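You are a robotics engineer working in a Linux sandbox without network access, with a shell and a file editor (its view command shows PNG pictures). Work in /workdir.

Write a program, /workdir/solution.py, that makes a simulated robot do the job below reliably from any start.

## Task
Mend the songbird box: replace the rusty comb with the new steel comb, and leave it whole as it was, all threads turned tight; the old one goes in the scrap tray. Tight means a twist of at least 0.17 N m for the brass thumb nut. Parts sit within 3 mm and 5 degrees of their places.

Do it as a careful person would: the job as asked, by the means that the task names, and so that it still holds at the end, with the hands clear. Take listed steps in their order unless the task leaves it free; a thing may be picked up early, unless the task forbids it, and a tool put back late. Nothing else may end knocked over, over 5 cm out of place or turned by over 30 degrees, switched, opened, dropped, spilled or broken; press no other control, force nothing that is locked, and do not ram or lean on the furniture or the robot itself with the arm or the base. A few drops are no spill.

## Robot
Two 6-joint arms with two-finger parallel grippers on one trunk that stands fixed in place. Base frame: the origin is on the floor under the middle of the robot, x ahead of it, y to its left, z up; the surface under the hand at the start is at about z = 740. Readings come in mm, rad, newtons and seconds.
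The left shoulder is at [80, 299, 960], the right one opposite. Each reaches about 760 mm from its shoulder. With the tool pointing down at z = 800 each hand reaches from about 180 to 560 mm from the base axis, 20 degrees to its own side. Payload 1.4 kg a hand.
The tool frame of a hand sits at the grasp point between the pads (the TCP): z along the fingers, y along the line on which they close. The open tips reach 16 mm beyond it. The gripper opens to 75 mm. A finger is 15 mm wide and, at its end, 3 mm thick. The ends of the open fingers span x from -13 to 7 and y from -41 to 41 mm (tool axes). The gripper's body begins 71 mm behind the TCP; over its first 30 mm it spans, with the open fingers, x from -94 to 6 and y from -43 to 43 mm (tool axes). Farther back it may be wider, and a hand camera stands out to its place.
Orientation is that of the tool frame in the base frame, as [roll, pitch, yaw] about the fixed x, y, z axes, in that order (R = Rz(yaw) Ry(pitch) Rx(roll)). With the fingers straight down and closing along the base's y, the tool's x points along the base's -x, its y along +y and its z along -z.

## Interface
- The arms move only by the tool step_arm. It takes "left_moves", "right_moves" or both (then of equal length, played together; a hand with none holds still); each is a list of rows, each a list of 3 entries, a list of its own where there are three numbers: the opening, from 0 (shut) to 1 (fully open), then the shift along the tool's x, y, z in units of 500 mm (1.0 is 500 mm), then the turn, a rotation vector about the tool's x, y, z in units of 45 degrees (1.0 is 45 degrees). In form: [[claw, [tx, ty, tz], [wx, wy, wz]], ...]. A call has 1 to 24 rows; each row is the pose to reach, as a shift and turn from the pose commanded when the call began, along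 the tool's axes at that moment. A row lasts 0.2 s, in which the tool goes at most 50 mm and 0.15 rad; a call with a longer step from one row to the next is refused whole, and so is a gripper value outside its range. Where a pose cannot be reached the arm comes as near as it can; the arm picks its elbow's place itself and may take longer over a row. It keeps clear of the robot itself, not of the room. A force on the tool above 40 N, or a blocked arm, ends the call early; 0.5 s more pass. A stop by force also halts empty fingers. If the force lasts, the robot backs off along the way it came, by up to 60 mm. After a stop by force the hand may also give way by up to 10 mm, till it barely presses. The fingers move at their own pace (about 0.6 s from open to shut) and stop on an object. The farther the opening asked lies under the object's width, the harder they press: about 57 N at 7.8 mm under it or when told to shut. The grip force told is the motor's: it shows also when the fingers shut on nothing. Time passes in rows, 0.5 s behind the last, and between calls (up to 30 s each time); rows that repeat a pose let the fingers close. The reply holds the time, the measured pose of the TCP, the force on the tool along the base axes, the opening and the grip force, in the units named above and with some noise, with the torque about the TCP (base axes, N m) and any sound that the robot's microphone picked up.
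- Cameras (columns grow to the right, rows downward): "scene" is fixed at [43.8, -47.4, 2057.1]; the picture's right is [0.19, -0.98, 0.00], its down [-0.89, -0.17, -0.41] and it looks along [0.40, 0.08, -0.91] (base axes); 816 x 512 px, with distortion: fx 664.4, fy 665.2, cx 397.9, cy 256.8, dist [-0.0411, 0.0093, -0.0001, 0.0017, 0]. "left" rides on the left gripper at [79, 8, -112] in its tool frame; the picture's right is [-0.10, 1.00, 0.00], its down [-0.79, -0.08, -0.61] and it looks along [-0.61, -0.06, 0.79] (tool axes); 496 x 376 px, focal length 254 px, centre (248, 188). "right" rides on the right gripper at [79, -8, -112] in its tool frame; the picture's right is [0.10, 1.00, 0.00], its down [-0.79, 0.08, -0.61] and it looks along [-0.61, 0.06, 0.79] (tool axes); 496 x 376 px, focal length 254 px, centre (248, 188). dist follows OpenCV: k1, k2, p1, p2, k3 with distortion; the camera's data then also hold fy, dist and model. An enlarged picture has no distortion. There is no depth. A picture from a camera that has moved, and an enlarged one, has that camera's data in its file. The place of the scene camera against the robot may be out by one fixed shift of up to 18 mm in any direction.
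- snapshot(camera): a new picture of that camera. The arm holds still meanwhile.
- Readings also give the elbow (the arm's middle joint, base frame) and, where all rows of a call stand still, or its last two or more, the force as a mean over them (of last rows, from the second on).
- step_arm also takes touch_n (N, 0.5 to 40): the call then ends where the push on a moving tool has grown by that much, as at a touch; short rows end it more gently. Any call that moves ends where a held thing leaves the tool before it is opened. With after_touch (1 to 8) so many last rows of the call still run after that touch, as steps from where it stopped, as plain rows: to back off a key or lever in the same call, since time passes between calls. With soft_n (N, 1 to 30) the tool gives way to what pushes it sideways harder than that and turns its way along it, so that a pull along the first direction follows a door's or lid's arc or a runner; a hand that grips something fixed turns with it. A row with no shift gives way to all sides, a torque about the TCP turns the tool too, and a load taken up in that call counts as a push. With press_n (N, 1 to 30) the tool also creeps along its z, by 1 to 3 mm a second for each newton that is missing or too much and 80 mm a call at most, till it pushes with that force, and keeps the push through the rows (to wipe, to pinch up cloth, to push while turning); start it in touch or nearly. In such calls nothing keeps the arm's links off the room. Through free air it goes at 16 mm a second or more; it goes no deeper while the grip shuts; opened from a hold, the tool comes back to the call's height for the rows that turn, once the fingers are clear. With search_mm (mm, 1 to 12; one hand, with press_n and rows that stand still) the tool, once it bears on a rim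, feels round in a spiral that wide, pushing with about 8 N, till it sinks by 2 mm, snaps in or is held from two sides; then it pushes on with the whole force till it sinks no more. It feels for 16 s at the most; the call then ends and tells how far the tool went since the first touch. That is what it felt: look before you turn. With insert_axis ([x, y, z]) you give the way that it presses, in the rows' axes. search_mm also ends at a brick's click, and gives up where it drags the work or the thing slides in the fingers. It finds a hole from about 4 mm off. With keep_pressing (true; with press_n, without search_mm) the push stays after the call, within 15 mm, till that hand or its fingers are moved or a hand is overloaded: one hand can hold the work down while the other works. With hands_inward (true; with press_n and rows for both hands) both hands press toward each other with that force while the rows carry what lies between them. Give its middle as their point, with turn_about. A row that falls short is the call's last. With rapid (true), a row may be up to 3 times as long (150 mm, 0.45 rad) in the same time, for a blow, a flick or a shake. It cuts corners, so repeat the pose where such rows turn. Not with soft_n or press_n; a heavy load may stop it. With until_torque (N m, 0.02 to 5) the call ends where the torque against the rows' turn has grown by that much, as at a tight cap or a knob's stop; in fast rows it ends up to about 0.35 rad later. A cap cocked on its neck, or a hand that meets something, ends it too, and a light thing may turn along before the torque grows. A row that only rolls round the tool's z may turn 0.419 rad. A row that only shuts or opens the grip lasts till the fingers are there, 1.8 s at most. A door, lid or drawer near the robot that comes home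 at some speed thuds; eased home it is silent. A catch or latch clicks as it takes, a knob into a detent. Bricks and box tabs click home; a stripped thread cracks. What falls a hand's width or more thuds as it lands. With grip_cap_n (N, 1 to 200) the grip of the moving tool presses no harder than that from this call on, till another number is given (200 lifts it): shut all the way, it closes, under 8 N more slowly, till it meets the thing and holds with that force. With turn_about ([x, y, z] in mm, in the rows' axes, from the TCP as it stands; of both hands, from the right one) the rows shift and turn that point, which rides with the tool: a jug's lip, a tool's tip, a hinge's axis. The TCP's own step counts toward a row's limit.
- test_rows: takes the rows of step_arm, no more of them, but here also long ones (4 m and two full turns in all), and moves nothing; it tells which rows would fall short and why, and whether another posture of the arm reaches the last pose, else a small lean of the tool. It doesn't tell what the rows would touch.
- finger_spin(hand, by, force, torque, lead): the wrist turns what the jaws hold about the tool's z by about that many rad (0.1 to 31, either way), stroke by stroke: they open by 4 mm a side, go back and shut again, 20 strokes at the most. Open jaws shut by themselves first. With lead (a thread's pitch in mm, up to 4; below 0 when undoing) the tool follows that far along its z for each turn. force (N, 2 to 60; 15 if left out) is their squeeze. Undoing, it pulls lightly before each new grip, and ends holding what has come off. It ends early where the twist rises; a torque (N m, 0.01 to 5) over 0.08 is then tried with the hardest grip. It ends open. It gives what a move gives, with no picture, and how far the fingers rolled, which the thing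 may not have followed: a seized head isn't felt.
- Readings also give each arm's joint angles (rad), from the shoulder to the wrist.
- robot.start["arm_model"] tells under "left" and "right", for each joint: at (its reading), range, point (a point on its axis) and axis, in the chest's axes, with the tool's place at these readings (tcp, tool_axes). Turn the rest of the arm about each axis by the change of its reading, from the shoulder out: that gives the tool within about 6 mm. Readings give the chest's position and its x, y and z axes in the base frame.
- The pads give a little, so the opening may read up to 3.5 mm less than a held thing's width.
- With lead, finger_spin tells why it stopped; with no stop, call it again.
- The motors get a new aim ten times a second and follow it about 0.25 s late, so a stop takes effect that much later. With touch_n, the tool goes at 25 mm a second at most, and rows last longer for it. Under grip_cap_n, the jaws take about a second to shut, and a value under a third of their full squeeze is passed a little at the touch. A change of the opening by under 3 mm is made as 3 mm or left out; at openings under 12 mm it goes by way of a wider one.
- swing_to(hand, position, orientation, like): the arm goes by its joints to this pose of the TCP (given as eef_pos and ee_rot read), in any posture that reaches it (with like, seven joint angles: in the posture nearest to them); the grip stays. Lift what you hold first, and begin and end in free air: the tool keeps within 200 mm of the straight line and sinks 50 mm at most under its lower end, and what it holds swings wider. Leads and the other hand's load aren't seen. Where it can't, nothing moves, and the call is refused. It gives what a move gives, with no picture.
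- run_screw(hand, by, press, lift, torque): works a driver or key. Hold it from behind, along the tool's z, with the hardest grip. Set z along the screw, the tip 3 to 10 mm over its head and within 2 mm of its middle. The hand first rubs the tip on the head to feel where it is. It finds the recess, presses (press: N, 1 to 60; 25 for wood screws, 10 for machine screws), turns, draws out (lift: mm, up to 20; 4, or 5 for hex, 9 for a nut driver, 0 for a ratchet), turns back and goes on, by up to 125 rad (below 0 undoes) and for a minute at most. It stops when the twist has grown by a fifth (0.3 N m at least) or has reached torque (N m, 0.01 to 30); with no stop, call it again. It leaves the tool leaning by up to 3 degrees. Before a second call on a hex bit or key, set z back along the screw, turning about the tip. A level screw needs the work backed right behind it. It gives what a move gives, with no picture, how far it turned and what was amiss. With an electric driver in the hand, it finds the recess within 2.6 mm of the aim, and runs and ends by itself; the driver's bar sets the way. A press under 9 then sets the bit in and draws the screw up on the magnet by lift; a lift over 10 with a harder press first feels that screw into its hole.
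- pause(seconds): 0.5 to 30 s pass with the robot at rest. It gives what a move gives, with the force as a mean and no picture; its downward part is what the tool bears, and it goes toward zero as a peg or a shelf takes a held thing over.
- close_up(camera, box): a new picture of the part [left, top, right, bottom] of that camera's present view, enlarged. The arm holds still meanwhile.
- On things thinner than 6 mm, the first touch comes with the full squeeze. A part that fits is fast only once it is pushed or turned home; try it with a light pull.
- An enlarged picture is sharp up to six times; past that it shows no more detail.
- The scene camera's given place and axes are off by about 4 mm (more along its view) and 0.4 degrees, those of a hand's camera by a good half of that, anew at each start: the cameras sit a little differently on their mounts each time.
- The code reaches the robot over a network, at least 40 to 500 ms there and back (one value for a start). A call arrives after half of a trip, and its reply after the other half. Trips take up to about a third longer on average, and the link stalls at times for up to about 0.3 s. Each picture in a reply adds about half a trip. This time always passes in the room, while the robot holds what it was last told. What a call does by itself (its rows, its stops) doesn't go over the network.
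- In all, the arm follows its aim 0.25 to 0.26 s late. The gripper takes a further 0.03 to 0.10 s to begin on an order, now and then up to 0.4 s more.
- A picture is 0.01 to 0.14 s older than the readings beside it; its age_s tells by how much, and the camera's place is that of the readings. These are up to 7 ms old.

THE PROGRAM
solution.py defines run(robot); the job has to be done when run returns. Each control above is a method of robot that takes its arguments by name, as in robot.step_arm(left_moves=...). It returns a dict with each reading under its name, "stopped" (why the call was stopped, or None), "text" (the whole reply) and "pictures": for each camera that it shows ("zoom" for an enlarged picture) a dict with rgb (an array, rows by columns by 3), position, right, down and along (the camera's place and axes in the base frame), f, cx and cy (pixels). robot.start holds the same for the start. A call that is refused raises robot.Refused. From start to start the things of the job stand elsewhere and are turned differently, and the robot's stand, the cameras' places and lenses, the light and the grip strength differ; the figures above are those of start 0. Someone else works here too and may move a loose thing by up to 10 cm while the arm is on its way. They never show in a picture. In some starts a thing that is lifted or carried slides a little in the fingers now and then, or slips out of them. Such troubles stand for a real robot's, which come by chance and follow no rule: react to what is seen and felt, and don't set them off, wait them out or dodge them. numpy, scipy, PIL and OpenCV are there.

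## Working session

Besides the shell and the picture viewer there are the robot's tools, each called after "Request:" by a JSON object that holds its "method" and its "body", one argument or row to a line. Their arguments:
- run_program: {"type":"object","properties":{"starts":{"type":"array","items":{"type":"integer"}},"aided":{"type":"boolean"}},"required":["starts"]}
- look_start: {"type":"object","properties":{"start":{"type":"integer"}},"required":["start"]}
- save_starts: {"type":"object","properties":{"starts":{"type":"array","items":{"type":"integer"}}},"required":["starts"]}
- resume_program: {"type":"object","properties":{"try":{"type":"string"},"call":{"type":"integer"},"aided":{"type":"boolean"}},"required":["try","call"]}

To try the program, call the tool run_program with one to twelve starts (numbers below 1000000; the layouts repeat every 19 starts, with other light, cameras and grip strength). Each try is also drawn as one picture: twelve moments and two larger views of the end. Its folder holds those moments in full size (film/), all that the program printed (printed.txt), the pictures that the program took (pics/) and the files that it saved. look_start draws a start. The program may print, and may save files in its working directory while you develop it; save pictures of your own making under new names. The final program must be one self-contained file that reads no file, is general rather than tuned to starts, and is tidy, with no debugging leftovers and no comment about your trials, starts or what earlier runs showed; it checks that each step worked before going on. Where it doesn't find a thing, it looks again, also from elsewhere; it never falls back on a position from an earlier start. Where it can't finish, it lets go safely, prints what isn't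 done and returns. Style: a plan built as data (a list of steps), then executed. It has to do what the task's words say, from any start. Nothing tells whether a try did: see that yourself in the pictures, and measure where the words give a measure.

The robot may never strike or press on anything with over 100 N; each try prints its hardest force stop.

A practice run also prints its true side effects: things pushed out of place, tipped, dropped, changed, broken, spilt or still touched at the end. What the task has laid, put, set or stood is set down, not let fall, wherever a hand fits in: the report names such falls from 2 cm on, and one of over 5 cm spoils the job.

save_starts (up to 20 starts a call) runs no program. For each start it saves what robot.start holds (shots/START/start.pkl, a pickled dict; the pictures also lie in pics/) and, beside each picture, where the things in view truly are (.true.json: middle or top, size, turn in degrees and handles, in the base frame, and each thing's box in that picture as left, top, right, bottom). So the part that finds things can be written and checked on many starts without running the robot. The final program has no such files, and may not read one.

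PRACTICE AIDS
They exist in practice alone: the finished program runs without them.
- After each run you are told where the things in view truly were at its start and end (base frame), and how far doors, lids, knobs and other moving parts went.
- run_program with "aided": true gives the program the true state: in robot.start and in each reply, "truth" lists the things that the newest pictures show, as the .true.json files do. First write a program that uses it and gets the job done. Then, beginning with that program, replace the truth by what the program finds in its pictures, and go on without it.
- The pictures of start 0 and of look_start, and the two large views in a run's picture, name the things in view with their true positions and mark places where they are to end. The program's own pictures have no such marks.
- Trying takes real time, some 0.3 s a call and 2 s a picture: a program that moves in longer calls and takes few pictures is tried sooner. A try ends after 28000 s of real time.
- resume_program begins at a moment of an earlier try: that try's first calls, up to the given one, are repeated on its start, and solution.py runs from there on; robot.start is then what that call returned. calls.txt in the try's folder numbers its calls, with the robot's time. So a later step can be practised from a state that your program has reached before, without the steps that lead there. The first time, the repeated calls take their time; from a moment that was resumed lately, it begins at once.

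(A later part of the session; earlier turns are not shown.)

```bash
cd /workdir && cat src/c_hand.py src/d_parts.py
```

```text
# ---------------------------------------------------------------- the arm

TABLE = 740.0
FULL_OPENING = 75.0
TIP = 15.5
JOINTS = [0, 1, 3, 4, 5, 6]
FINGER_EDGES = np.array([
    [(6.0, 2.6, 16), (5.8, 7.2, -9)], [(6.0, 8.9, -15), (5.6, 22.1, -46)], [(5.8, 0.4, 15.4), (5.8, 2, 15.4)],
    [(3.8, 0, 15), (-3.2, 0, 15)], [(-6.1, 0, 14), (-22.5, 0, -6)], [(-22.5, 0, -8), (-35.8, 0, -31)]])
FINGER_BODIES = [
    np.array([(6, 0, 15.4), (6, 2.6, 15.4), (-5, 0, 15), (-5, 2.6, 15), (6, 8, -12), (6, 0, -12), (-24, 0, -8),
              (-24, 8, -12)]),
    np.array([(6, 8, -12), (6, 0, -12), (-23, 0, -7), (-62, 0, -75), (6, 0, -64), (6, 26, -52), (6, 26, -64),
              (-62, 26, -75)])]


def gripper_bodies(width):
    """Corners of convex bodies that cover what the hand's camera sees of its own gripper."""
    bodies = [(body + [0, width / 2, 0]) * [1, side, 1] for body in FINGER_BODIES for side in (-1, 1)]
    slide = [(x, width / 2 + y, z) for x in (7, -20) for y in (-37, 28) for z in (-61, -85)]
    rail = [(7, y, z) for y in (-47, 47) for z in (-70, -125)]
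    return bodies + [np.array(slide), np.array(rail)]


def finger_outline(width):
    return [Lines(*[(ends + [0, width / 2, 0]) * [1, side, 1] for ends in FINGER_EDGES for side in (-1, 1)])]


class Trouble(Exception):
    """A step did not work."""


class Kinematics:
    def __init__(self, model, chest):
        self.at, self.limits = np.array(model["at"])[JOINTS], np.array(model["range"])[JOINTS]
        self.points = np.array(model["point"])[JOINTS] + chest
        self.axes = unit(np.array(model["axis"])[JOINTS])
        self.tool = pose(np.add(model["tcp"], chest), Rotation.from_matrix(np.transpose(model["tool_axes"])).as_matrix())
        self.limits += [0.03, -0.03]
        self.limits[2, 0] = 0.25

    def forward(self, q):
        """The tool's pose, and its nudges (in its own axes) per radian of each joint."""
        T, points, axes = np.eye(4), [], []
        for point, axis, turn in zip(self.points, self.axes, rot(self.axes * (q - self.at)[:, None])):
            points.append(apply(T, point))
            axes.append(T[:3, :3] @ axis)
            T = T @ pose(point - turn @ point, turn)
        T, axes = T @ self.tool, np.array(axes)
        return T, np.hstack([np.cross(axes, T[:3, 3] - points) @ T[:3, :3], axes @ T[:3, :3]]).T

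    def inverse(self, T, near=(0, 0.5, 1.3, 0.9, 1.57, 0), bend=0.0):
        """Joint angles for the pose T, with the elbow bent by bend at least, and by how many mm they miss it."""
        q, (low, high) = np.array(near), self.limits.T.copy()
        low[2] = max(low[2], bend)
        scale = np.array([1, 1, 1, 200, 200, 200])
        for _ in range(50):
            now, rates = self.forward(q)
            miss, rates = as_nudge(inv(now) @ T) * scale, rates * scale[:, None]
            if np.linalg.norm(miss) < 0.05:
                break
            slope = rates.T @ miss
            rates = rates * ~((q <= low) & (slope < 0) | (q >= high) & (slope > 0))
            step = np.linalg.solve(rates.T @ rates + (5 + 120 * np.linalg.norm(miss)) * np.eye(6), rates.T @ miss)
            if np.abs(step).max() < 1e-4:
                break
            q = np.clip(q + step * min(1, 0.4 / np.abs(step).max()), low, high)
        return q, np.linalg.norm(miss)

    def room(self, T):
        """Radians left to the nearest joint limit at the pose T; below zero where it is out of reach."""
        q, miss = self.inverse(T)
        gaps = np.minimum(q - self.limits[:, 0], self.limits[:, 1] - q) * [1, 1, 0.5, 1, 1, 1]
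        return gaps.min() if miss < 0.3 else -miss / 200


class Calibration:
    """A Kalman filter for where the hand truly is beside its readings, and for the places of things.

    Each joint has an offset that varies smoothly with its angle and its load. What that leaves
    unexplained is a local error, which is forgotten as the hand moves away.
    """

    LOCAL = spread(0.9, 0.2)
    OWN = 36

    def __init__(self, kinematics):
        self.kinematics, self.places, self.slots = kinematics, {}, {}
        joint = np.array([[0.8, 1.5, 1.5, 1.5, 1.5, 4.0], [0.5, 1, 1, 1, 0.7, 0.4], [0.5, 1, 1, 1, 0.7, 0.4],
                          [0, 4, 8, 12, 8, 0]]).ravel() * DEG
        self.x = np.zeros(self.OWN)
        self.P = np.diag(np.r_[joint ** 2, np.diag(self.LOCAL), np.diag(spread((1.5, 3, 1.5), 0.3))])
        self.last = None

    def place(self, name, T, cov):
        """Notes a thing at T and forgets what was known of it."""
        if name not in self.slots:
            self.slots[name] = slice(len(self.x), len(self.x) + 6)
            self.x, self.P = np.pad(self.x, (0, 6)), np.pad(self.P, (0, 6))
        slot, self.places[name] = self.slots[name], T
        self.P[slot], self.P[:, slot] = 0, 0
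        self.P[slot, slot] = cov

    def loosen(self, name, cov):
        self.P[self.slots[name], self.slots[name]] += cov

    def features(self, q):
        T, rates = self.kinematics.forward(q)
        load = -T[2, :3] @ (rates[:3] + np.cross(rates[3:].T, [-40, 0, -120]).T) / 1000
        swing = q - [0.2, 0.5, 1.4, 1.0, 1.57, 0]
        terms = (np.ones(6), np.sin(swing), np.cos(swing) - 1, load - [0, 0.42, 0.3, 0.05, 0, 0])
        return T, rates, np.hstack([np.diag(term) for term in terms])

    def error(self, q):
        """The true pose of the hand in the frame of its reading."""
        T, _, features = self.features(q)
        return inv(T) @ self.kinematics.forward(q + features @ self.x[:24])[0] @ nudge(self.x[24:30] + self.x[30:36])

    def moved(self, reading):
        if self.last is not None:
            step = as_nudge(inv(self.last) @ reading)
            keep = np.exp(-(np.linalg.norm(step[:3]) + 150 * np.linalg.norm(step[3:])) / 250)
            self.x[24:30] *= keep
            self.P[24:30] *= keep
            self.P[:, 24:30] *= keep
            self.P[24:30, 24:30] += (1 - keep ** 2) * self.LOCAL
        self.last = reading

    def expect(self, name, q, reading):
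        """A thing's pose in the hand's frame, its covariance, and its slope by the filter's state."""
        T = inv(reading @ self.error(q)) @ self.places[name]
        _, rates, features = self.features(q)
        carry, H = adjoint(inv(T)), np.zeros((6, len(self.x)))
        H[:, :self.OWN] = -carry @ np.hstack([rates @ features, np.eye(6), np.eye(6)])
        H[:, self.slots[name]] = np.eye(6)
        return T, H @ self.P @ H.T + carry @ spread(0.15, 0.08) @ carry.T, H

    def learn(self, fit, H):
        """Takes over a fit that began from what expect gave."""
        gain = self.P @ H.T @ fit.prior
        self.x += gain @ as_nudge(inv(fit.guess) @ fit.T)
        self.P -= gain @ (np.linalg.inv(fit.prior) - fit.cov) @ gain.T
        for name, slot in self.slots.items():
            self.places[name] = self.places[name] @ nudge(self.x[slot])
        self.x[self.OWN:] = 0


class Arm:
    """One arm, moved and measured in true coordinates."""

    def __init__(self, robot, side):
        self.robot, self.side = robot, side
        self.kinematics = Kinematics(robot.start["arm_model"][side], np.array(robot.start["chest position"]))
        self.calibration = Calibration(self.kinematics)
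        self.take(robot.start)
        self.aim, self.opening = self.reading, self.width
        picture = robot.start["pictures"][side]
        self.mount = inv(self.reading) @ camera_pose(picture)
        self.f, self.middle = picture["f"], np.array(picture["rgb"].shape[1::-1]) / 2

    def take(self, reply):
        get = lambda name: reply[f"{self.side}_{name}"]
        self.reply, self.text, self.stopped = reply, reply["text"], reply["stopped"]
        self.reading = pose(get("eef_pos"), Rotation.from_euler("xyz", get("ee_rot")).as_matrix())
        self.q, self.width = np.array(get("joint angles"))[JOINTS], get("gripper_width")
        self.force = np.array(reply.get(f"{self.side}_mean force", get("contact_force")))
        self.torque = np.array(get("ft_torque"))
        self.calibration.moved(self.reading)

    @property
    def T(self):
        return self.reading @ self.calibration.error(self.q)

    def as_read(self, T):
        """The reading at which the hand is truly at T."""
        reading = T @ inv(self.calibration.error(self.q))
        q = self.kinematics.inverse(reading)[0]
        q = self.kinematics.inverse(T @ inv(self.calibration.error(q)), q)[0]
        return T @ inv(self.calibration.error(q))

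    def room(self, T):
        return self.kinematics.room(self.as_read(T))

    def reachable(self, aims):
        """The aims, each drawn back within the joints' ranges."""
        q, kept = self.q, []
        for aim in aims:
            q, miss = self.kinematics.inverse(aim, q)
            kept.append(aim if miss < 0.3 else self.kinematics.forward(q)[0])
        return kept

    def send(self, aims, openings=None, **options):
        """Plays the aims, one a row. After a stop or a pressing call the aim is where the hand is."""
        rows, aims = [], self.reachable(aims)
        for aim, self.opening in zip(aims, openings or [self.opening] * len(aims)):
            x = as_nudge(inv(self.aim) @ aim)
            rows.append([min(1.0, self.opening / FULL_OPENING), list(x[:3] / 500), list(x[3:] / (45 * DEG))])
        self.take(self.robot.step_arm(**{f"{self.side}_moves": rows}, **options))
        row = re.search(r"stopped in row (\d+).*lies on the row's line", self.stopped or "")
        if row:
            start, end = [self.aim, *aims][int(row[1]) - 1:int(row[1]) + 1]
            scale = np.array([1, 1, 1, 100, 100, 100])
            way, got = (as_nudge(inv(start) @ T) for T in (end, self.reading))
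            self.aim = start @ nudge(way * ((way * scale) @ (got * scale)) / max((way * scale) @ (way * scale), 1e-6))
        else:
            self.aim = self.reading if self.stopped or "out of reach" in self.text or "press_n" in options else aims[-1]

    def glide(self, goals, pace=30.0, rest=1, **options):
        """Runs straight through the goals (as read), pace mm a row; slower where the arm falls short."""
        aims, last = [], self.aim
        for goal in goals:
            x = as_nudge(inv(last) @ goal)
            n = int(max(np.linalg.norm(x[:3]) / pace, np.linalg.norm(x[3:]) / min(0.13, pace / 150))) + 1
            aims += [last @ nudge(x * (k + 1) / n) for k in range(n)]
            last = goal
        aims += [last] * rest
        for first in range(0, len(aims), 24):
            self.send(aims[first:first + 24], **options)
            short = re.search(r"out of reach.*?row (\d+)", self.text)
            if short and not self.stopped and pace > 8:
                return self.glide(aims[first + int(short[1]) - 1:], pace / 2, 0, **options)
            self.stopped = self.stopped or short and "the pose is out of reach"
            if self.stopped:
                break

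    def go(self, *goals, **options):
        self.glide([self.as_read(goal) for goal in goals], **options)

    def settle(self, goal, within=0.6, tries=5):
        """Creeps to the goal against the joints' friction."""
        wanted = self.as_read(goal)
        for _ in range(tries):
            miss = as_nudge(inv(self.reading) @ wanted)
            if np.linalg.norm(miss[:3]) < within or self.stopped:
                break
            self.send([self.aim @ nudge(0.6 * miss)] * 2)

    def set_opening(self, width, **options):
        self.opening = width
        self.send([self.aim] * 3, **options)

    def picture(self, box):
        if box is None:
            return self.robot.snapshot(camera=self.side)["pictures"][self.side]
        return self.robot.close_up(camera=self.side, box=[int(round(v)) for v in box])["pictures"]["zoom"]

    def view(self, box=None, bare=False):
        """What the hand's camera shows, or a part of it enlarged, in the hand's frame. Grainy pictures are averaged."""
        pictures = []
        while True:
            pictures.append(self.picture(box))
            mean = np.mean([picture["rgb"] for picture in pictures], axis=0)
            view = View({**pictures[0], "rgb": mean}, self.mount, () if bare else gripper_bodies(self.width))
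            if view.grain < 0.026 or len(pictures) == 3:
                log(f"    grain {view.grain:.3f} of {len(pictures)}") if len(pictures) > 1 else 0 #dev
                return view

    def close_up(self, point, radius):
        """An enlarged picture of what lies within radius of a point in the hand's frame."""
        seen = apply(inv(self.mount), point)
        half = np.clip(radius * self.f / max(seen[2], 1), self.middle[1] / 6, self.middle[1]) * self.middle / self.middle[1]
        centre = np.clip(seen[:2] / max(seen[2], 1) * self.f + self.middle, half, 2 * self.middle - half)
        return self.view([*centre - half, *centre + half])


def camera_pose(picture):
    axes = np.transpose([picture["right"], picture["down"], picture["along"]])
    return pose(picture["position"], Rotation.from_matrix(axes).as_matrix())


# ---------------------------------------------------------------- the box and its parts
# Every frame has its origin under the middle of the thing. On the box, the label faces -x and the studs stand at +y.

def tipped(y, z, degrees):
    return pose((0, y, z), rot([degrees * DEG, 0, 0]))


def placed(shape, T):
    return [Placed(piece, T) for piece in shape]


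STUD_X, STUD_Y, STUD_TOP, POST_TOP = 27.0, 56.0, 73.5, 121.0
THREAD_PITCH = 0.8
TIGHT, TIGHT_ENOUGH = 0.29, 0.21  # N m: the 0.17 asked for, with room for the error of the reading
DOWN = 2.0  # a nut that stands less high over its seat may be bearing on the bar
SUNK = 2.5  # one that comes tight this far under its seat is upside down
LOOSE = 4.0  # one that stands higher may have left the thread
BASE = [Block((-64, -93, 0), (64, 93, 26), 5)]
POST = [Drum(0, 0, 33, POST_TOP, 3)]
WORKS = [Block((-45.5, -74.7, 26), (45.5, 74.7, 33), 0.8), Block((-36, 5.6, 33.8), (36, 22.5, 50.7), 8.44),
         Drum(16.2, -47.3, 33, 46.8, 20, (False, True)), Drum(-26, -40, 33, 36.7, 13, (False, True)),
         Block((-38.8, 47, 33), (38.8, 65, 41)), *[Drum(x, STUD_Y, 41, 72.4, 2.55) for x in (-STUD_X, STUD_X)]]
TRAY_RIMS = [Lines(*[[(13 - a, y, z), (a - 13, y, z)] for y in (-b, b)], *[[(x, 13 - b, z), (x, b - 13, z)] for x in (-a, a)])
             for a, b, z in ((64.7, 54.6, 21.5), (60.8, 51, 0))]
TRAY_FLOOR = 4.0
TRAY_WALLS = [Block(*np.sort(np.array(corners) * [side, side, 1], axis=0)) for side in (-1, 1)
              for corners in ([(58, -55, 0), (65, 55, 22)], [(-65, 48, 0), (65, 55, 22)])]
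COVER = [Block((-53, -82, 0), (53, 82, 68)), Drum(0, 0, 68, 84, 16)]
COVER_RING = [Placed(Block((39, -11, 68), (43.3, 11, 73)), level(0, 0, 0, yaw)) for yaw in range(0, 360, 30)]
BRASS, GILT, WOOD, RUST, STEEL, RED = (0.57, 0.05), (0.54, 0.07), (0.51, 0.16), (0.65, 0.08), (0.4, 0.26), (0.7, 0.11)


# A way to take a part: the point between the pads, the axis they close along (None: any across z) and their reading.
Pinch = collections.namedtuple("Pinch", "point axis width")


def pinching(point, yaw, pitch, bank, depth):
    """A hand that has the point between its pads, depth beyond the TCP; bank leans it towards one finger."""
    return level(*point, yaw) @ pose(axes=rot(bank * DEG * X)) @ tool(pitch=pitch) @ pose(-depth * UP)


class Thing:
    """A shape that looks the same when turned by symmetry degrees (0: by any).

    Fallen over, it lies with one of the directions ups on top. Tint is the colour of the shape's first piece.
    Clarity is below 1 where its edges are faint. Its bulk is that of the shape's solid pieces, if not given.
    """

    def __init__(self, shape, symmetry, ups=(), tint=None, clarity=1.0, bulk=None):
        self.shape, self.symmetry, self.tint, self.clarity = shape, symmetry, tint, clarity
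        self.corners = np.vstack([piece.corners for piece in shape])
        self.low, self.high = self.corners.min(axis=0), self.corners.max(axis=0)
        self.middle, self.radius = (self.low + self.high) / 2, np.linalg.norm(self.high - self.low) / 2
        self.bulk = [Solid(piece.corners) for piece in bulk or shape
                     if isinstance(getattr(piece, "piece", piece), Solid)]
        self.core = np.vstack([solid.core(self.radius / 10) for solid in self.bulk])
        self.rests = [self.resting(turning(up, UP)) for up in (UP, *ups)]

    def resting(self, axes):
        """Its pose with these axes, standing on z = 0 with its middle over the origin."""
        return pose((*-(axes @ self.middle)[:2], -(self.corners @ axes[2]).min()), axes)

    def span(self, T):
        """The heights of its lowest and highest points at T."""
        heights = apply(T, self.corners)[:, 2]
        return heights.min(), heights.max()

    def headings(self, rest, slack):
        """The turns from the pose rest that bring it within about slack of any other turn."""
        period = self.symmetry if abs(rest[2, 2]) > 0.99 else 360
        return np.linspace(-period / 2, period / 2, int(period * DEG * self.radius / (2 * slack)) + 1, endpoint=False)

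    def likeliest(self, scored, count, shift, turn=180):
        """The best of some scored poses, each apart from the others by that shift or turn."""
        found = []
        for _, T in sorted(scored, key=lambda row: -row[0]):
            if len(found) < count and all(np.linalg.norm(apply(T, self.middle) - apply(other, self.middle)) > shift
                                          or np.linalg.norm(rotvec(inv(T) @ other)) > turn * DEG for other in found):
                found.append(T)
        return found

    def off_colour(self, fit):
        """How far the colour under a fit is from the thing's own."""
        view, corners = fit.views[-1], self.shape[0].corners
        eye = apply(inv(fit.T), view.mount[:3, 3])
        if self.tint is None or np.mean(np.any([piece.hides(eye, corners) for piece in self.shape[1:]], axis=0)) > 0.85:
            return 0.0
        return np.linalg.norm(view.tint(apply(fit.T, corners)) - self.tint)

    def tilt(self, T):
        """The degrees from its pose T to the nearest way in which it rests on a level surface."""
        ups = [unit(T[2, :3] * [1, 1, 0] + 1e-9 * X) if not self.symmetry and abs(rest[2, 2]) < 0.5 else rest[2, :3]
               for rest in self.rests]
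        return np.arccos(min(1.0, max(up @ T[2, :3] for up in ups))) / DEG

    def gap(self, T, points):
        """The least distance from the points to the thing at T."""
        local = apply(inv(T), points)
        return min(solid.gap(local) for solid in self.bulk)


class Part(Thing):
    """A part of the box.

    It is taken by the first of its pinches, shifted by along and at need by up to leeway, the fingertips no lower
    than floor. On the box the hand faces along yaw with pitch. Raised by free, it is off what it sits on; raised
    by entry, it begins to fit. Let go of with a lean of up to steady, it falls back upright.
    """

    def __init__(self, shape, seat, pinches, floor, yaw, pitch, entry, free,
                 squeeze=200, along=0, leeway=0, steady=30, **looks):
        super().__init__(shape, **looks)
        self.seat, self.pinches, self.floor = pose(seat), [Pinch(*pinch) for pinch in pinches], floor
        self.grip, self.width = self.pinches[0].point[2], self.pinches[0].width
        self.yaw, self.pitch, self.entry, self.free = yaw, pitch, entry, free
        self.squeeze, self.along, self.leeway, self.steady = squeeze, along, leeway, steady

    def grasp(self, yaw, pitch, bank=0.0, along=0.0):
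        """The hand's pose in the frame of the upright part."""
        depth = TIP - (self.grip - self.floor - 5.8 * np.sin(pitch * DEG)) / np.cos(pitch * DEG)
        return pinching(apply(level(0, 0, self.grip, yaw), along * X), yaw, pitch, bank, depth)

    def all_pinches(self):
        """Every way to take it: how awkward that is, the pinch, the axis to close along and a lean off that axis."""
        for rank, pinch in enumerate(self.pinches):
            round_axes = [level(0, 0, 0, angle)[:3, 1] for angle in range(0, 360, 15)]
            for axis, along, askew in itertools.product(round_axes if pinch.axis is None else (pinch.axis, -pinch.axis),
                                                        {0, -self.leeway, self.leeway}, (0, -10, 10) if self.leeway else [0]):
                yield 2 * rank + abs(along) / 5 + abs(askew), pinch._replace(point=pinch.point + along * X), axis, askew


def holes(*heights):
    return [Circle(x, 0, z, 3.3) for x in (-STUD_X, STUD_X) for z in heights]


COMB = [Block((-39, -9, 0), (39, 9, 13)), Block((-34.9, -32.4, 0.5), (34.9, -9, 3.4)), *holes(0, 13)]
UPTURN = pose((0, 11.7, 13), np.diag([-1.0, 1, -1]))


def nut(x):
    return Part([Drum(0, 0, 4, 14, 12.4), Drum(0, 0, 0, 4, 7), Circle(0, 0, 14, 2.75), Circle(0, 0, 0, 4.2)],
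                (x, STUD_Y, 63), [(z * UP, None, 23.3) for z in (9, 6)], floor=2, yaw=0, pitch=13,
                entry=10.5, free=10.5, steady=45, symmetry=0, ups=(X, -UP), tint=BRASS)


def comb(pitch, along, tint):
    return Part(COMB, (0, STUD_Y, 41), [(9.5 * UP, Y, 17.2), ((0, -11.7, 2), Y, 40.5), (6.5 * UP, UP, 12.2)],
                floor=5, yaw=0, pitch=pitch, entry=32.5, free=32.5, along=along, leeway=20,
                symmetry=360, ups=(-UP, -Y), tint=tint)


PARTS = {
    "dome": Part([Drum(0, 0, 82.8, 94.3, 9), Circle(0, 0, 96, 6.9), Drum(0, 0, 0.4, 48, 38, (True, False)),
                  Placed(Ball(), pose(48 * UP), (37.8, 37.8, 34))],
                 (0, 0, 94), [(89 * UP, None, 17)], floor=82, yaw=0, pitch=27, entry=5, free=58, squeeze=35,
                 symmetry=0, ups=[X], tint=BRASS, clarity=0.7),
    "bird": Part([Drum(0, 0, 0, 12.5, 9.5), Placed(Ball(), tipped(0.5, 24.9, -27), (8.6, 13.8, 8.3)),
                  Placed(Ball(), tipped(-11, 35.2, 0), (6.6, 6.6, 6.6)),
                  Placed(Block((-3.7, -5.6, -1), (3.7, 5.6, 1)), tipped(19.2, 18.4, -12))],
                 (0, 0, 111), [*[(z * UP, None, 17.8) for z in (7.5, 4, 1.5)], ((0, -7.5, 20.9), UP, 40.5)],
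                 floor=2.8, yaw=-90, pitch=28, entry=10, free=10, steady=17,
                 symmetry=360, ups=(X, -X), tint=GILT, clarity=0.8),
    "cover": Part([*COVER, Circle(0, 0, 73, 43.3), Circle(0, 0, 73, 39.4)],
                  (0, 0, 26), [(78 * UP, None, 31)], floor=71, yaw=0, pitch=22, entry=35, free=95,
                  symmetry=180, ups=(X, Y), tint=WOOD, bulk=COVER + COVER_RING),
    "near nut": nut(-STUD_X),
    "far nut": nut(STUD_X),
    "bar": Part([Block((-38.6, -7.8, 0.1), (38.6, 7.8, 8.9)), *holes(0, 9)],
                (0, STUD_Y, 54), [(6 * UP, Y, 15), (4.5 * UP, UP, 8.2)], floor=2.6, yaw=0, pitch=15, entry=19.5,
                free=19.5, leeway=20, steady=50, symmetry=180, ups=[Y], tint=BRASS),
    "rusty comb": comb(pitch=36, along=-20, tint=RUST),
    "upturned comb": Part(placed(COMB, UPTURN), (0, STUD_Y - 11.7, 41),
                          [(10.5 * UP, Y, 40.5), ((0, 11.7, 6.5), UP, 12.2)], floor=4, yaw=0, pitch=36, entry=32.5,
                          free=32.5, along=-20, leeway=20, symmetry=360, ups=(-UP, -Y), tint=RUST),
    "steel comb": comb(pitch=15, along=0, tint=STEEL),
}
THINGS = {
    "box": Thing(BASE + POST + WORKS, 180, bulk=[*BASE, *WORKS, Drum(0, 0, 33, POST_TOP, 7)]),
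    "tray": Thing([*TRAY_RIMS, Solid(np.vstack([rim.corners for rim in TRAY_RIMS]))], 180, tint=RED, clarity=0.85,
                  bulk=TRAY_WALLS),
    **PARTS,
}
```

```bash
cd /workdir && cat src/e_bench.py src/f_look.py
```

```text
# ---------------------------------------------------------------- moving among the things

NEAR_EDGE = 200.0
REACH = 690.0
STAND = Thing([Block((-200, -420, TABLE - 50), (175, 420, TABLE + 130)), Drum(60, 300, TABLE, 1030, 60)], 360)
BODY = np.vstack([box_points((-100, -49, -190), (11, 49, -66), 28), box_points((-100, -49, -52), (11, 49, -52), 12),
                  box_points((7, -24, -150), (97, 40, -96), 20), box_points((111, -24, -150), (111, 40, -112), 20)])
HEEL = [(-32, -16), (-42, -25), (-50, -31), (-58, -36), (-68, -40), (-78, -43), (-88, -45), (-99, -47)]


def hand_points(width):
    """Points that fill the fingers and, with some room to spare, their heels, the hand's body and its camera."""
    finger = [(x, y, z) for z in [*np.linspace(15.4, -9, 9), -15, -22, -30, -40, -50]
              for x in np.linspace(6, np.interp(-z, (-15.4, 7, 30, 50), (-5, -23, -36, -48)), 6)
              for y in (0, np.interp(-z, (-15.4, 12, 50), (2.6, 8, 25)))]
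    finger += [(x, share * -z, z) for x, z in HEEL for share in (0, 0.28, 0.56)]
    return np.vstack([BODY, *[np.add(finger, [0, width / 2, 0]) * [1, side, 1] for side in (-1, 1)]])


def facing(hand):
    """The heading of a hand, as tool takes it."""
    return np.arctan2(-hand[0, 1], hand[1, 1]) / DEG


class Bench:
    """What is where, and how the left hand gets about between it all.

    Each thing is seated on the box, lying by itself, held or lost.
    """

    def __init__(self, robot):
        self.robot, self.arm = robot, Arm(robot, "left")
        self.calibration, self.places = self.arm.calibration, self.arm.calibration.places
        self.shoulder = self.arm.kinematics.points[0, :2]
        self.seated = {name: part.seat for name, part in PARTS.items() if name not in ("steel comb", "upturned comb")}
        self.lying, self.lost = set(), {}
        self.held, self.hold, self.pinch, self.balked = None, None, None, False
        self.shunned, self.outlines = [], {}

    def where(self, name):
        return self.places["box"] @ self.seated[name] if name in self.seated else self.places[name]

    def known(self):
        return self.lying | set(self.seated if "box" in self.lying else ())

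    def lose(self, name, point):
        self.lying.discard(name)
        self.seated.pop(name, None)
        self.lost[name] = point

    def over_box(self, points, margin=0.0):
        if "box" not in self.lying:
            return np.False_
        return np.all(np.abs(apply(inv(self.places["box"]), points)[..., :2]) < THINGS["box"].high[:2] + margin, axis=-1)

    def in_tray(self, name):
        return name in self.lying and np.all(
            np.abs(apply(inv(self.places["tray"]) @ self.where(name), PARTS[name].middle)) < (35, 28, 17))

    def box_top(self):
        """The height up to which something that has fallen onto the box may rest."""
        return 94 if "cover" in self.seated else 58

    def ceiling(self):
        """The height that the hand keeps above while a thing is lost."""
        tops = [self.box_top() + THINGS[name].high[2] + 25 for name, last in self.lost.items()
                if last is not None and self.over_box(last, 40)]
        return TABLE + (max([135] + tops) if self.lost else 0)

    def bearing(self, point):
        return np.arctan2(*(point[:2] - self.shoulder)[::-1]) / DEG

    def gap(self, points, ignore=()):
        """The least distance from the points to the things and to the robot's own stand."""
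        return min([STAND.gap(pose(), points)]
                   + [THINGS[name].gap(self.where(name), points) for name in self.known() - set(ignore)])

    def buried(self, points):
        """Whether many of the points lie well inside the things."""
        inside = [solid.depth(apply(inv(self.where(name)), points)) > 1.2
                  for name in self.known() for solid in THINGS[name].bulk]
        return np.mean(np.any(inside, axis=0)) > 0.22

    def cloud(self, hands, width):
        """Points that fill the hand at each of these poses."""
        if round(width) not in self.outlines:
            self.outlines[round(width)] = hand_points(width)
        return np.vstack([apply(hand, self.outlines[round(width)]) for hand in hands])

    def clearance(self, hands):
        """The least gap between the hand, with what it holds, at these poses and the table or the things on it."""
        points = self.cloud(hands, self.arm.opening)
        if self.held:
            load = box_points(PARTS[self.held].low, PARTS[self.held].high)
            points = np.vstack([points, *[apply(hand @ self.hold, load) for hand in hands]])
        return min(self.gap(points), points[:, 2].min() - TABLE)

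    def off_stand(self, hand):
        """The pose, moved ahead till the hand is well clear of the robot's own stand."""
        while STAND.gap(pose(), self.cloud([hand], self.arm.opening)) < 30:
            hand = pose(8 * X) @ hand
        return hand

    def travel(self, goal):
        """Goes to a pose in free air, over whatever stands between; a long way leads over any loose part."""
        arm, kinematics = self.arm, self.arm.kinematics
        ends, least = [arm.T, goal], self.ceiling()
        if np.linalg.norm(ends[0][:2, 3] - goal[:2, 3]) > 80:
            tops = [PARTS[name].span(self.places[name])[1] for name in self.lying & set(PARTS)]
            least = max(least, max(tops, default=TABLE) + 30 + (PARTS[self.held].grip if self.held else 0))
        for height in np.linspace(max(min(T[2, 3] for T in ends), least), TABLE + 335, 18):
            tops = [arm.as_read(raised(T, max(0, height - T[2, 3]))) for T in ends]
            first, last = (kinematics.inverse(T, bend=0.6)[0] for T in tops)
            joints = np.linspace(first, last, int(np.abs((last - first) * [2, 2, 2, 1, 1, 1]).max() / 0.12) + 2)
            path = [self.off_stand(kinematics.forward(q)[0]) for q in joints]
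            if self.clearance([T @ self.calibration.error(q) for T, q in zip(path, joints)]) > 22:
                break
        arm.glide(path + [arm.as_read(goal)], pace=40)
        self.check()

    def check(self):
        """Raises where the last move lost what the hand held or was stopped."""
        arm, name = self.arm, self.held
        if name and arm.stopped:
            arm.send([arm.aim] * 3)
            arm.stopped = arm.stopped or "a move was cut short"
        if name and abs(arm.width - self.pinch.width) > 4:
            self.held = None
            self.lose(name, (arm.T @ self.hold)[:3, 3])
            raise Trouble(f"the {name} slipped out of the fingers")
        if arm.stopped:
            raise Trouble(f"the arm was stopped: {arm.stopped}")


# ---------------------------------------------------------------- seeing and finding

OUTLOOKS = [(560, 220, 480), (580, 440, 380), (560, -10, 400), (560, 240, 340), (380, 440, 380), (380, 220, 380),
            (380, 0, 380), (420, 600, 380)]
SHIFTED = spread((9, 9, 0), (0, 0, 6))
FLAT, ASKEW = spread((12, 12, 0.3), (0.05, 0.05, 6)), spread(4.5, 8)
SLANTS = [(0, 0, 0), (-30, 0, 0), (30, 0, 0), (0, -16, 0), (0, 16, 0)]
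SURE, LIKELY = 0.52, 0.45  # merits of a fit to a thing that is sought
SHOWS = 0.3  # share of its edges that a thing shows where it is expected


def best_of(fits):
    """The fit of most weight among those whose merit is near the best, or None."""
    merit = max((fit.merit for fit in fits), default=0)
    best = max((fit for fit in fits if fit.merit > merit - 0.15), key=lambda fit: fit.weight, default=None)
    if best:
        best.merit = merit
    return best


class Lookout(Bench):
    def shape(self, name, without=None):
        """A thing's shape; the box's includes those of its parts that show."""
        if name != "box":
            return THINGS[name].shape
        outside = [n for n in self.seated if n in ("cover", "dome") or n == "bird" and "dome" not in self.seated]
        names, shape = (outside, BASE + POST) if "cover" in self.seated else (self.seated, BASE + POST + WORKS)
        return shape + [piece for n in names if n != without for piece in placed(PARTS[n].shape, self.seated[n])]

    def pictures(self, name, focus=None, radius=55):
        """Views of a thing: a close-up of a small one; of a large one the whole picture and a close-up of focus."""
        arm, thing = self.arm, THINGS[name]
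        T, cov, _ = self.calibration.expect(name, arm.q, arm.reading)
        if thing.radius < 60:
            return [arm.close_up(apply(T, thing.middle), thing.radius + 6 + 2 * np.sqrt(cov[0, 0] + cov[1, 1]))]
        return [arm.view()] + ([] if focus is None else [arm.close_up(apply(T, focus), radius)])

    def screens(self, name):
        """What may hide a thing from the hand's camera, as shapes with their poses in the hand's frame."""
        found = [(PARTS[self.held].shape, self.hold)] if self.held else []
        if name in PARTS:
            eye, middle = (self.arm.T @ self.arm.mount)[:3, 3], apply(self.places[name], PARTS[name].middle)
            found += [(self.shape(other), inv(self.arm.T) @ self.places[other]) for other in self.lying - {name, "tray"}
                      if THINGS[other].gap(self.places[other], line(eye, middle, 10)[0]) < PARTS[name].radius]
        return found

    def sight(self, name, views, without=None):
        """Lays a thing's shape onto the views and, if it fits, corrects its place and the hand's."""
        arm = self.arm
        T, cov, H = self.calibration.expect(name, arm.q, arm.reading)
        others = self.screens(name)
        if without:
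            others.append((PARTS[without].shape, T @ self.seated[without]))
        fit = Fit(views, self.shape(name, without), T, cov, others)
        if fit.share < 0.56:
            shifted = Fit(views, fit.shape, T, cov + SHIFTED, others)
            if shifted.share > max(0.5, fit.share + 0.1) and shifted.count > 0.6 * fit.count:
                self.calibration.loosen(name, SHIFTED)
                fit = shifted
        fit.good = fit.share > SHOWS and fit.count > 40
        if fit.good:
            self.calibration.learn(fit, H)
        return fit

    def expect_at_place(self, name, views):
        """Measures a thing, unless it is hidden; raises if it is gone."""
        fit = self.sight(name, views)
        if fit.count > 120 and not fit.good:
            self.lose(name, self.places[name][:3, 3])
            raise Trouble(f"the {name} is not where it was")

    def look_at(self, name):
        """Looks at a thing where it is, on the box or off it."""
        if name in self.seated:
            self.expect_at_place("box", self.pictures("box", apply(self.seated[name], (0, 0, PARTS[name].grip))))
        else:
            self.expect_at_place(name, self.pictures(name))

    def inspect(self, views=None):
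        """Measures how the held part sits in the fingers, which it may have slid in."""
        arm, part = self.arm, PARTS[self.held]
        views = views or [arm.view() if part.radius > 60 else arm.close_up(apply(self.hold, part.middle), part.radius + 8)]
        carry = adjoint(inv(self.hold) @ pose((0, 0, 10)))
        roll = spread(0, (0, 0, 4 if self.held == "bird" else 0))
        fit, slid, far = (Fit(views, part.shape, self.hold, carry @ cov @ carry.T + roll) for cov in (
            spread((0.8, 0.5, 0.8), 0.35), spread((3, 1, 3), (1.5, 5, 1.5)), spread((6, 1, 6), (2, 15, 2))))
        for other in (slid, far):
            if other.score > fit.score + 0.1 * other.count:
                fit = other
        if fit.share > SHOWS:
            self.hold = fit.T
        return fit

    def learn_camera(self):
        """Finds where the hand's camera sits from the outline of the fingers."""
        arm = self.arm
        arm.set_opening(45)
        views = [arm.view(bare=True), arm.view([160, 120, 336, 253], bare=True)]
        fit = Fit(views[:1], finger_outline(arm.width), np.eye(4), spread(2.5, 0.2))
        fit = Fit(views, finger_outline(arm.width), fit.T, spread(1.5, 0.2))
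        if fit.share < 0.45:
            raise Trouble("the hand's camera does not show the fingers")
        arm.mount = inv(fit.T) @ arm.mount
        return fit

    def view_from(self, target, distance, turn=0.0, pitch=20.0):
        """Goes where the camera shows the target clear of the fingers, as nearly as asked as the arm can."""
        options = [(abs(p - pitch) + abs(d - distance) / 5 + abs(t - turn) / 2, p, d, t) for p in range(0, 46, 5)
                   for d in distance * np.array([0.8, 1, 1.2, 1.5]) for t in {turn, turn / 2, 0}]
        for _, p, d, t in sorted(options):
            axes = tool((0, 0, 0), self.bearing(target) + t, p)[:3, :3]
            hand = pose(target - axes @ (d * np.array([-0.36, -0.06, 0.93]) + [79, 8, -112]), axes)
            if hand[0, 3] < 600 and -130 < hand[1, 3] < 700 and hand[2, 3] > self.ceiling() \
                    and self.arm.room(hand) > 0.05 and self.clearance([hand]) > 30:
                self.travel(hand)
                return True
        return False

    def scan(self, name, view, centre, tiles):
        """Scored poses of a thing that lies on the table round centre, by the edges in the view."""
        thing, shape, back, tile = THINGS[name], self.shape(name), inv(self.arm.T), 130
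        rests = thing.rests[:1] if self.lost[name] is None else thing.rests
        for index, rest in itertools.product(np.ndindex(tiles, tiles), rests):
            middle = np.r_[centre[:2] + (np.array(index) - (tiles - 1) / 2) * tile, TABLE + 6 * (name == "steel comb")]
            scale = np.linalg.norm(apply(back, middle) - view.mount[:3, 3]) / view.f
            slack = max(thing.radius / 16, 1.3 * scale)
            steps = np.arange(-tile / 2, tile / 2, 1.4 * slack)
            spots = middle + np.stack(np.meshgrid(steps, steps, [0]), axis=-1).reshape(-1, 3)
            spots = spots[view.shows(view.pixels(apply(back, spots))) & (spots[:, 0] > NEAR_EDGE - 30)
                          & ~self.over_box(spots) & (np.linalg.norm(spots[:, :2] - self.shoulder, axis=1) < REACH)]
            for yaw in thing.headings(rest, slack) if len(spots) else ():
                T = level(*spots.mean(axis=0), yaw) @ rest
                marks = Marks(view, shape, back @ T, (), 2 * slack / scale, whole=True)
                value = marks.likeness(back @ T, (spots - spots.mean(axis=0)) @ T[:3, :3], round(2 * slack / scale) / 2)
                yield value.max(), level(*spots[value.argmax()], yaw) @ rest

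    def masked_view(self):
        """A picture in which the box and the parts whose places are known are blanked out."""
        back = inv(self.arm.T)
        hidden = [apply(back @ self.where(name), box_points(*solid.bounds, 999))
                  for name in self.known() - {"tray"} for solid in THINGS[name].bulk]
        if self.held:
            hidden.append(apply(self.hold, box_points(PARTS[self.held].low, PARTS[self.held].high, 999)))
        view = self.arm.view()
        view.blank([corners for corners in hidden if apply(inv(view.mount), corners)[:, 2].min() > 30])
        return view

    def plausible(self, name, T):
        """Whether a part at T would rest on the table or against something, and not be inside it."""
        core, lowest = apply(T, PARTS[name].core), PARTS[name].span(T)[0] - TABLE
        return lowest > -7 and not self.buried(core) and (self.gap(core) < 10 or lowest < 14 and PARTS[name].tilt(T) < 30)

    def identify(self, name, guess):
        """The best fit of a thing on the table about the guess, in a close-up, or None.

        It lies flat and the right way up, unless the picture clearly shows otherwise.
        """
        arm, thing, fits = self.arm, THINGS[name], []
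        middle = apply(guess, thing.middle)
        seen = apply(inv(arm.T), middle)
        view = arm.close_up(seen, 1.2 * thing.radius + 25)
        coarse = view.reduced(max(1, int(thing.radius / 28 * view.f / np.linalg.norm(seen - view.mount[:3, 3]))))
        hypotheses = [(guess, ASKEW)] * (name in PARTS)
        for T in thing.likeliest(self.scan(name, coarse, middle, 1), 4 if self.lost[name] is None else 8, thing.radius / 4, 25):
            tip = adjoint(pose(axes=T[:3, :3].T))
            hypotheses += [(raised(T, TABLE - thing.span(T)[0]), tip @ FLAT @ tip.T)] + [(T, ASKEW)] * (name in PARTS)
        for T, cov in hypotheses:
            self.calibration.place(name, T, cov)
            fit = Fit([view], self.shape(name), *self.calibration.expect(name, arm.q, arm.reading)[:2], self.screens(name))
            oddness = max(0.0, 4 * thing.off_colour(fit) - 0.25) + max(0.0, thing.tilt(arm.T @ fit.T) - 12) / 100
            fit.supposed, fit.merit = (T, cov), fit.merit / thing.clarity - oddness
            fit.weight = fit.evidence() * (0.85 if cov is ASKEW else 1) * (0.93 if lean(T) > 1 else 1)
            log("    guess", cov is not ASKEW, txt(T), "->", txt(arm.T @ fit.T), f"{fit.merit:.2f} {fit.weight:.0f}", fit.count) #dev
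            if name not in PARTS or self.plausible(name, arm.T @ fit.T):
                fits.append(fit)
        return best_of(fits)

    def second_look(self, name, T):
        """Goes nearer to what may be a lost thing, and to another side; gives the best fit there, if any."""
        middle, last = apply(T, THINGS[name].middle), self.lost.pop(name)
        self.calibration.place(name, T, ASKEW)
        self.lying.add(name)
        try:
            there = self.view_from(middle, 190 + 1.1 * THINGS[name].radius, turn=25 if middle[1] < self.shoulder[1] else -25)
        finally:
            self.lose(name, last)
        return self.identify(name, T) if there else None

    def accept(self, name, fit, merit):
        """Notes a lost thing as found by this fit, if that has the merit."""
        if not fit or fit.merit < merit:
            return False
        self.calibration.place(name, *fit.supposed)
        if self.sight(name, fit.views).good:
            self.places[name] = raised(self.places[name], max(0.0, TABLE - THINGS[name].span(self.places[name])[0]))
            self.lying.add(name)
            del self.lost[name]
        return name in self.lying

    def box_view(self, point, radius):
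        """A close-up of a place on the box, in the box's frame and without the edges of the box itself."""
        arm = self.arm
        view = arm.close_up(apply(inv(arm.T) @ self.places["box"], point), radius)
        self.sight("box", [view])
        view = view.copy(inv(self.calibration.expect("box", arm.q, arm.reading)[0]) @ view.mount)
        view.blank_edges(self.shape("box"), np.eye(4))
        return view

    def relief(self):
        """The heights of the cores of the box and its parts on a 2 mm grid round it, without the thin uprights."""
        heights = np.full((300, 300), -2, np.float32)
        for name, T in {"box": np.eye(4), **self.seated}.items():
            for solid in THINGS[name].bulk:
                if min((solid.bounds[1] - solid.bounds[0])[:2]) > 15:
                    points = apply(T, solid.core(1.9))
                    np.maximum.at(heights, tuple(np.int32(points[:, :2].T / 2 + 150.5)), points[:, 2])
        return heights

    def scan_box(self, name, views):
        """Scored poses, in the box's frame, of a part that rests on the box or beside it."""
        part, relief = PARTS[name], self.relief()
        slack = max(part.radius / 16, 1.4)
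        pixels = [slack * view.f / np.linalg.norm(view.mount[:3, 3]) for view in views]
        tiles = [box_points((x, y, 0), (x + 105, y + 135, 0), 1.4 * slack) for x in (-105, 0) for y in (-135, 0)]
        for rest, slant in itertools.product(part.rests, SLANTS):
            rest = part.resting(rot(np.multiply(slant, DEG)) @ rest[:3, :3])
            for yaw, spots in itertools.product(part.headings(rest, slack), tiles):
                T = level(0, 0, 0, yaw) @ rest
                core = np.float32(apply(T, part.core[::len(part.core) // 70 | 1]))
                cells = np.int32((np.float32(spots[:, None, :2]) + core[:, :2]) / 2 + 150.5)
                spots = spots + np.outer((relief[cells[..., 0], cells[..., 1]] - core[:, 2]).max(axis=1) + 4, UP)
                T, shifts = pose(spots.mean(axis=0)) @ T, (spots - spots.mean(axis=0)) @ T[:3, :3]
                value = sum(Marks(view, part.shape, T, (), 2.5 * size, whole=True).likeness(T, shifts, round(2 * size) / 2)
                            for view, size in zip(views, pixels))
                yield value.max() - 0.2 * any(slant), T @ pose(shifts[value.argmax()])

    def identify_on_box(self, name, views, guesses):
        part, fits = PARTS[name], []
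        for guess in guesses:
            fit = Fit(views, part.shape, guess, spread(3, 7), [(self.shape("box"), np.eye(4))])
            fit.merit, fit.weight = fit.merit / part.clarity - max(0.0, 4 * part.off_colour(fit) - 0.25), fit.evidence()
            log("    guess on box", txt(guess), "->", txt(fit.T), f"{fit.merit:.2f} {fit.weight:.0f}", fit.count, self.plausible(name, self.places["box"] @ fit.T)) #dev
            if self.plausible(name, self.places["box"] @ fit.T):
                fits.append(fit)
        return best_of(fits)

    def search_box(self, name):
        """The best fit on or beside the box, in pictures from three sides at once and then also in a closer one."""
        part, top = PARTS[name], self.box_top() * UP
        views = [self.box_view(top, 90 + part.radius / 2) for turn, pitch in ((-50, 20), (0, 5), (50, 20))
                 if self.view_from(apply(self.places["box"], top), 320, turn, pitch)]
        fit = views and self.identify_on_box(name, views, part.likeliest(self.scan_box(name, views), 14, part.radius / 4, 25))
        if fit and fit.merit > 0.33:
            middle = apply(fit.T, part.middle)
            if self.view_from(apply(self.places["box"], middle), 190 + 1.1 * part.radius, turn=25):
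                return self.identify_on_box(name, views + [self.box_view(middle, 1.2 * part.radius + 20)], [fit.T])
        return fit

    def accept_on_box(self, name, fit, merit):
        if fit and fit.merit > merit:
            self.calibration.place(name, self.places["box"] @ fit.T, fit.cov + spread(1, 0.5))
            self.lying.add(name)
            del self.lost[name]
        return name in self.lying

    def outlooks(self, name, side):
        """Where to look for a thing, as (x, y, distance): first where it was last or else on the given side."""
        last = self.lost[name]
        if last is None:
            return sorted(OUTLOOKS, key=lambda outlook: (outlook[0] < 500, -side * outlook[1]))
        return [(*last[:2] + 45 * unit(last[:2] - self.shoulder), 400),
                *sorted(OUTLOOKS, key=lambda outlook: np.linalg.norm(last[:2] - outlook[:2]))]

    def find(self, name, side=0):
        """Searches for a thing; a likely fit is taken only after a second look."""
        arm, thing, last, doubts, on_box = self.arm, THINGS[name], self.lost.setdefault(name, None), [], None
        if not self.held:
            arm.opening = 0
        box_turn = last is not None and name in PARTS and (1 if self.over_box(last) else 2 if self.over_box(last, 60) else 4)
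        for turn, (x, y, distance) in enumerate(self.outlooks(name, side), 1):
            if turn == box_turn:
                on_box = self.search_box(name)
                if self.accept_on_box(name, on_box, SURE + 0.05):
                    return
            target, fits = np.array([x, y, TABLE]), []
            if self.view_from(target, distance, pitch=np.interp(x, (300, 560), (5, 25))):
                for guess in thing.likeliest(self.scan(name, self.masked_view(), target, 5), 6, 40):
                    fits += filter(None, [self.identify(name, guess)])
                    if fits and fits[-1].merit > 0.6:
                        break
            best = max(fits, key=lambda fit: fit.merit, default=None)
            fit = best and best.merit > 0.36 and self.second_look(name, arm.T @ best.T)
            if self.accept(name, fit, SURE):
                return
            if fit and fit.merit > LIKELY - 0.05:
                doubts.append((fit.merit, len(doubts), arm.T @ fit.T))
        if not (self.accept_on_box(name, on_box, LIKELY)
                or doubts and self.accept(name, self.second_look(name, max(doubts)[2]), LIKELY)
                or self.accept_on_box(name, on_box, LIKELY - 0.08)):
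            raise Trouble(f"the {name} is nowhere to be seen")

    def survey_box(self):
        """Looks at the box from several sides, which also shows how the hand is off its readings."""
        for turn, pitch in ((-40, 15), (10, 35), (55, 20)):
            self.view_from(apply(self.places["box"], (0, 0, 70)), 325, turn, pitch)
            self.look_at("box")
```

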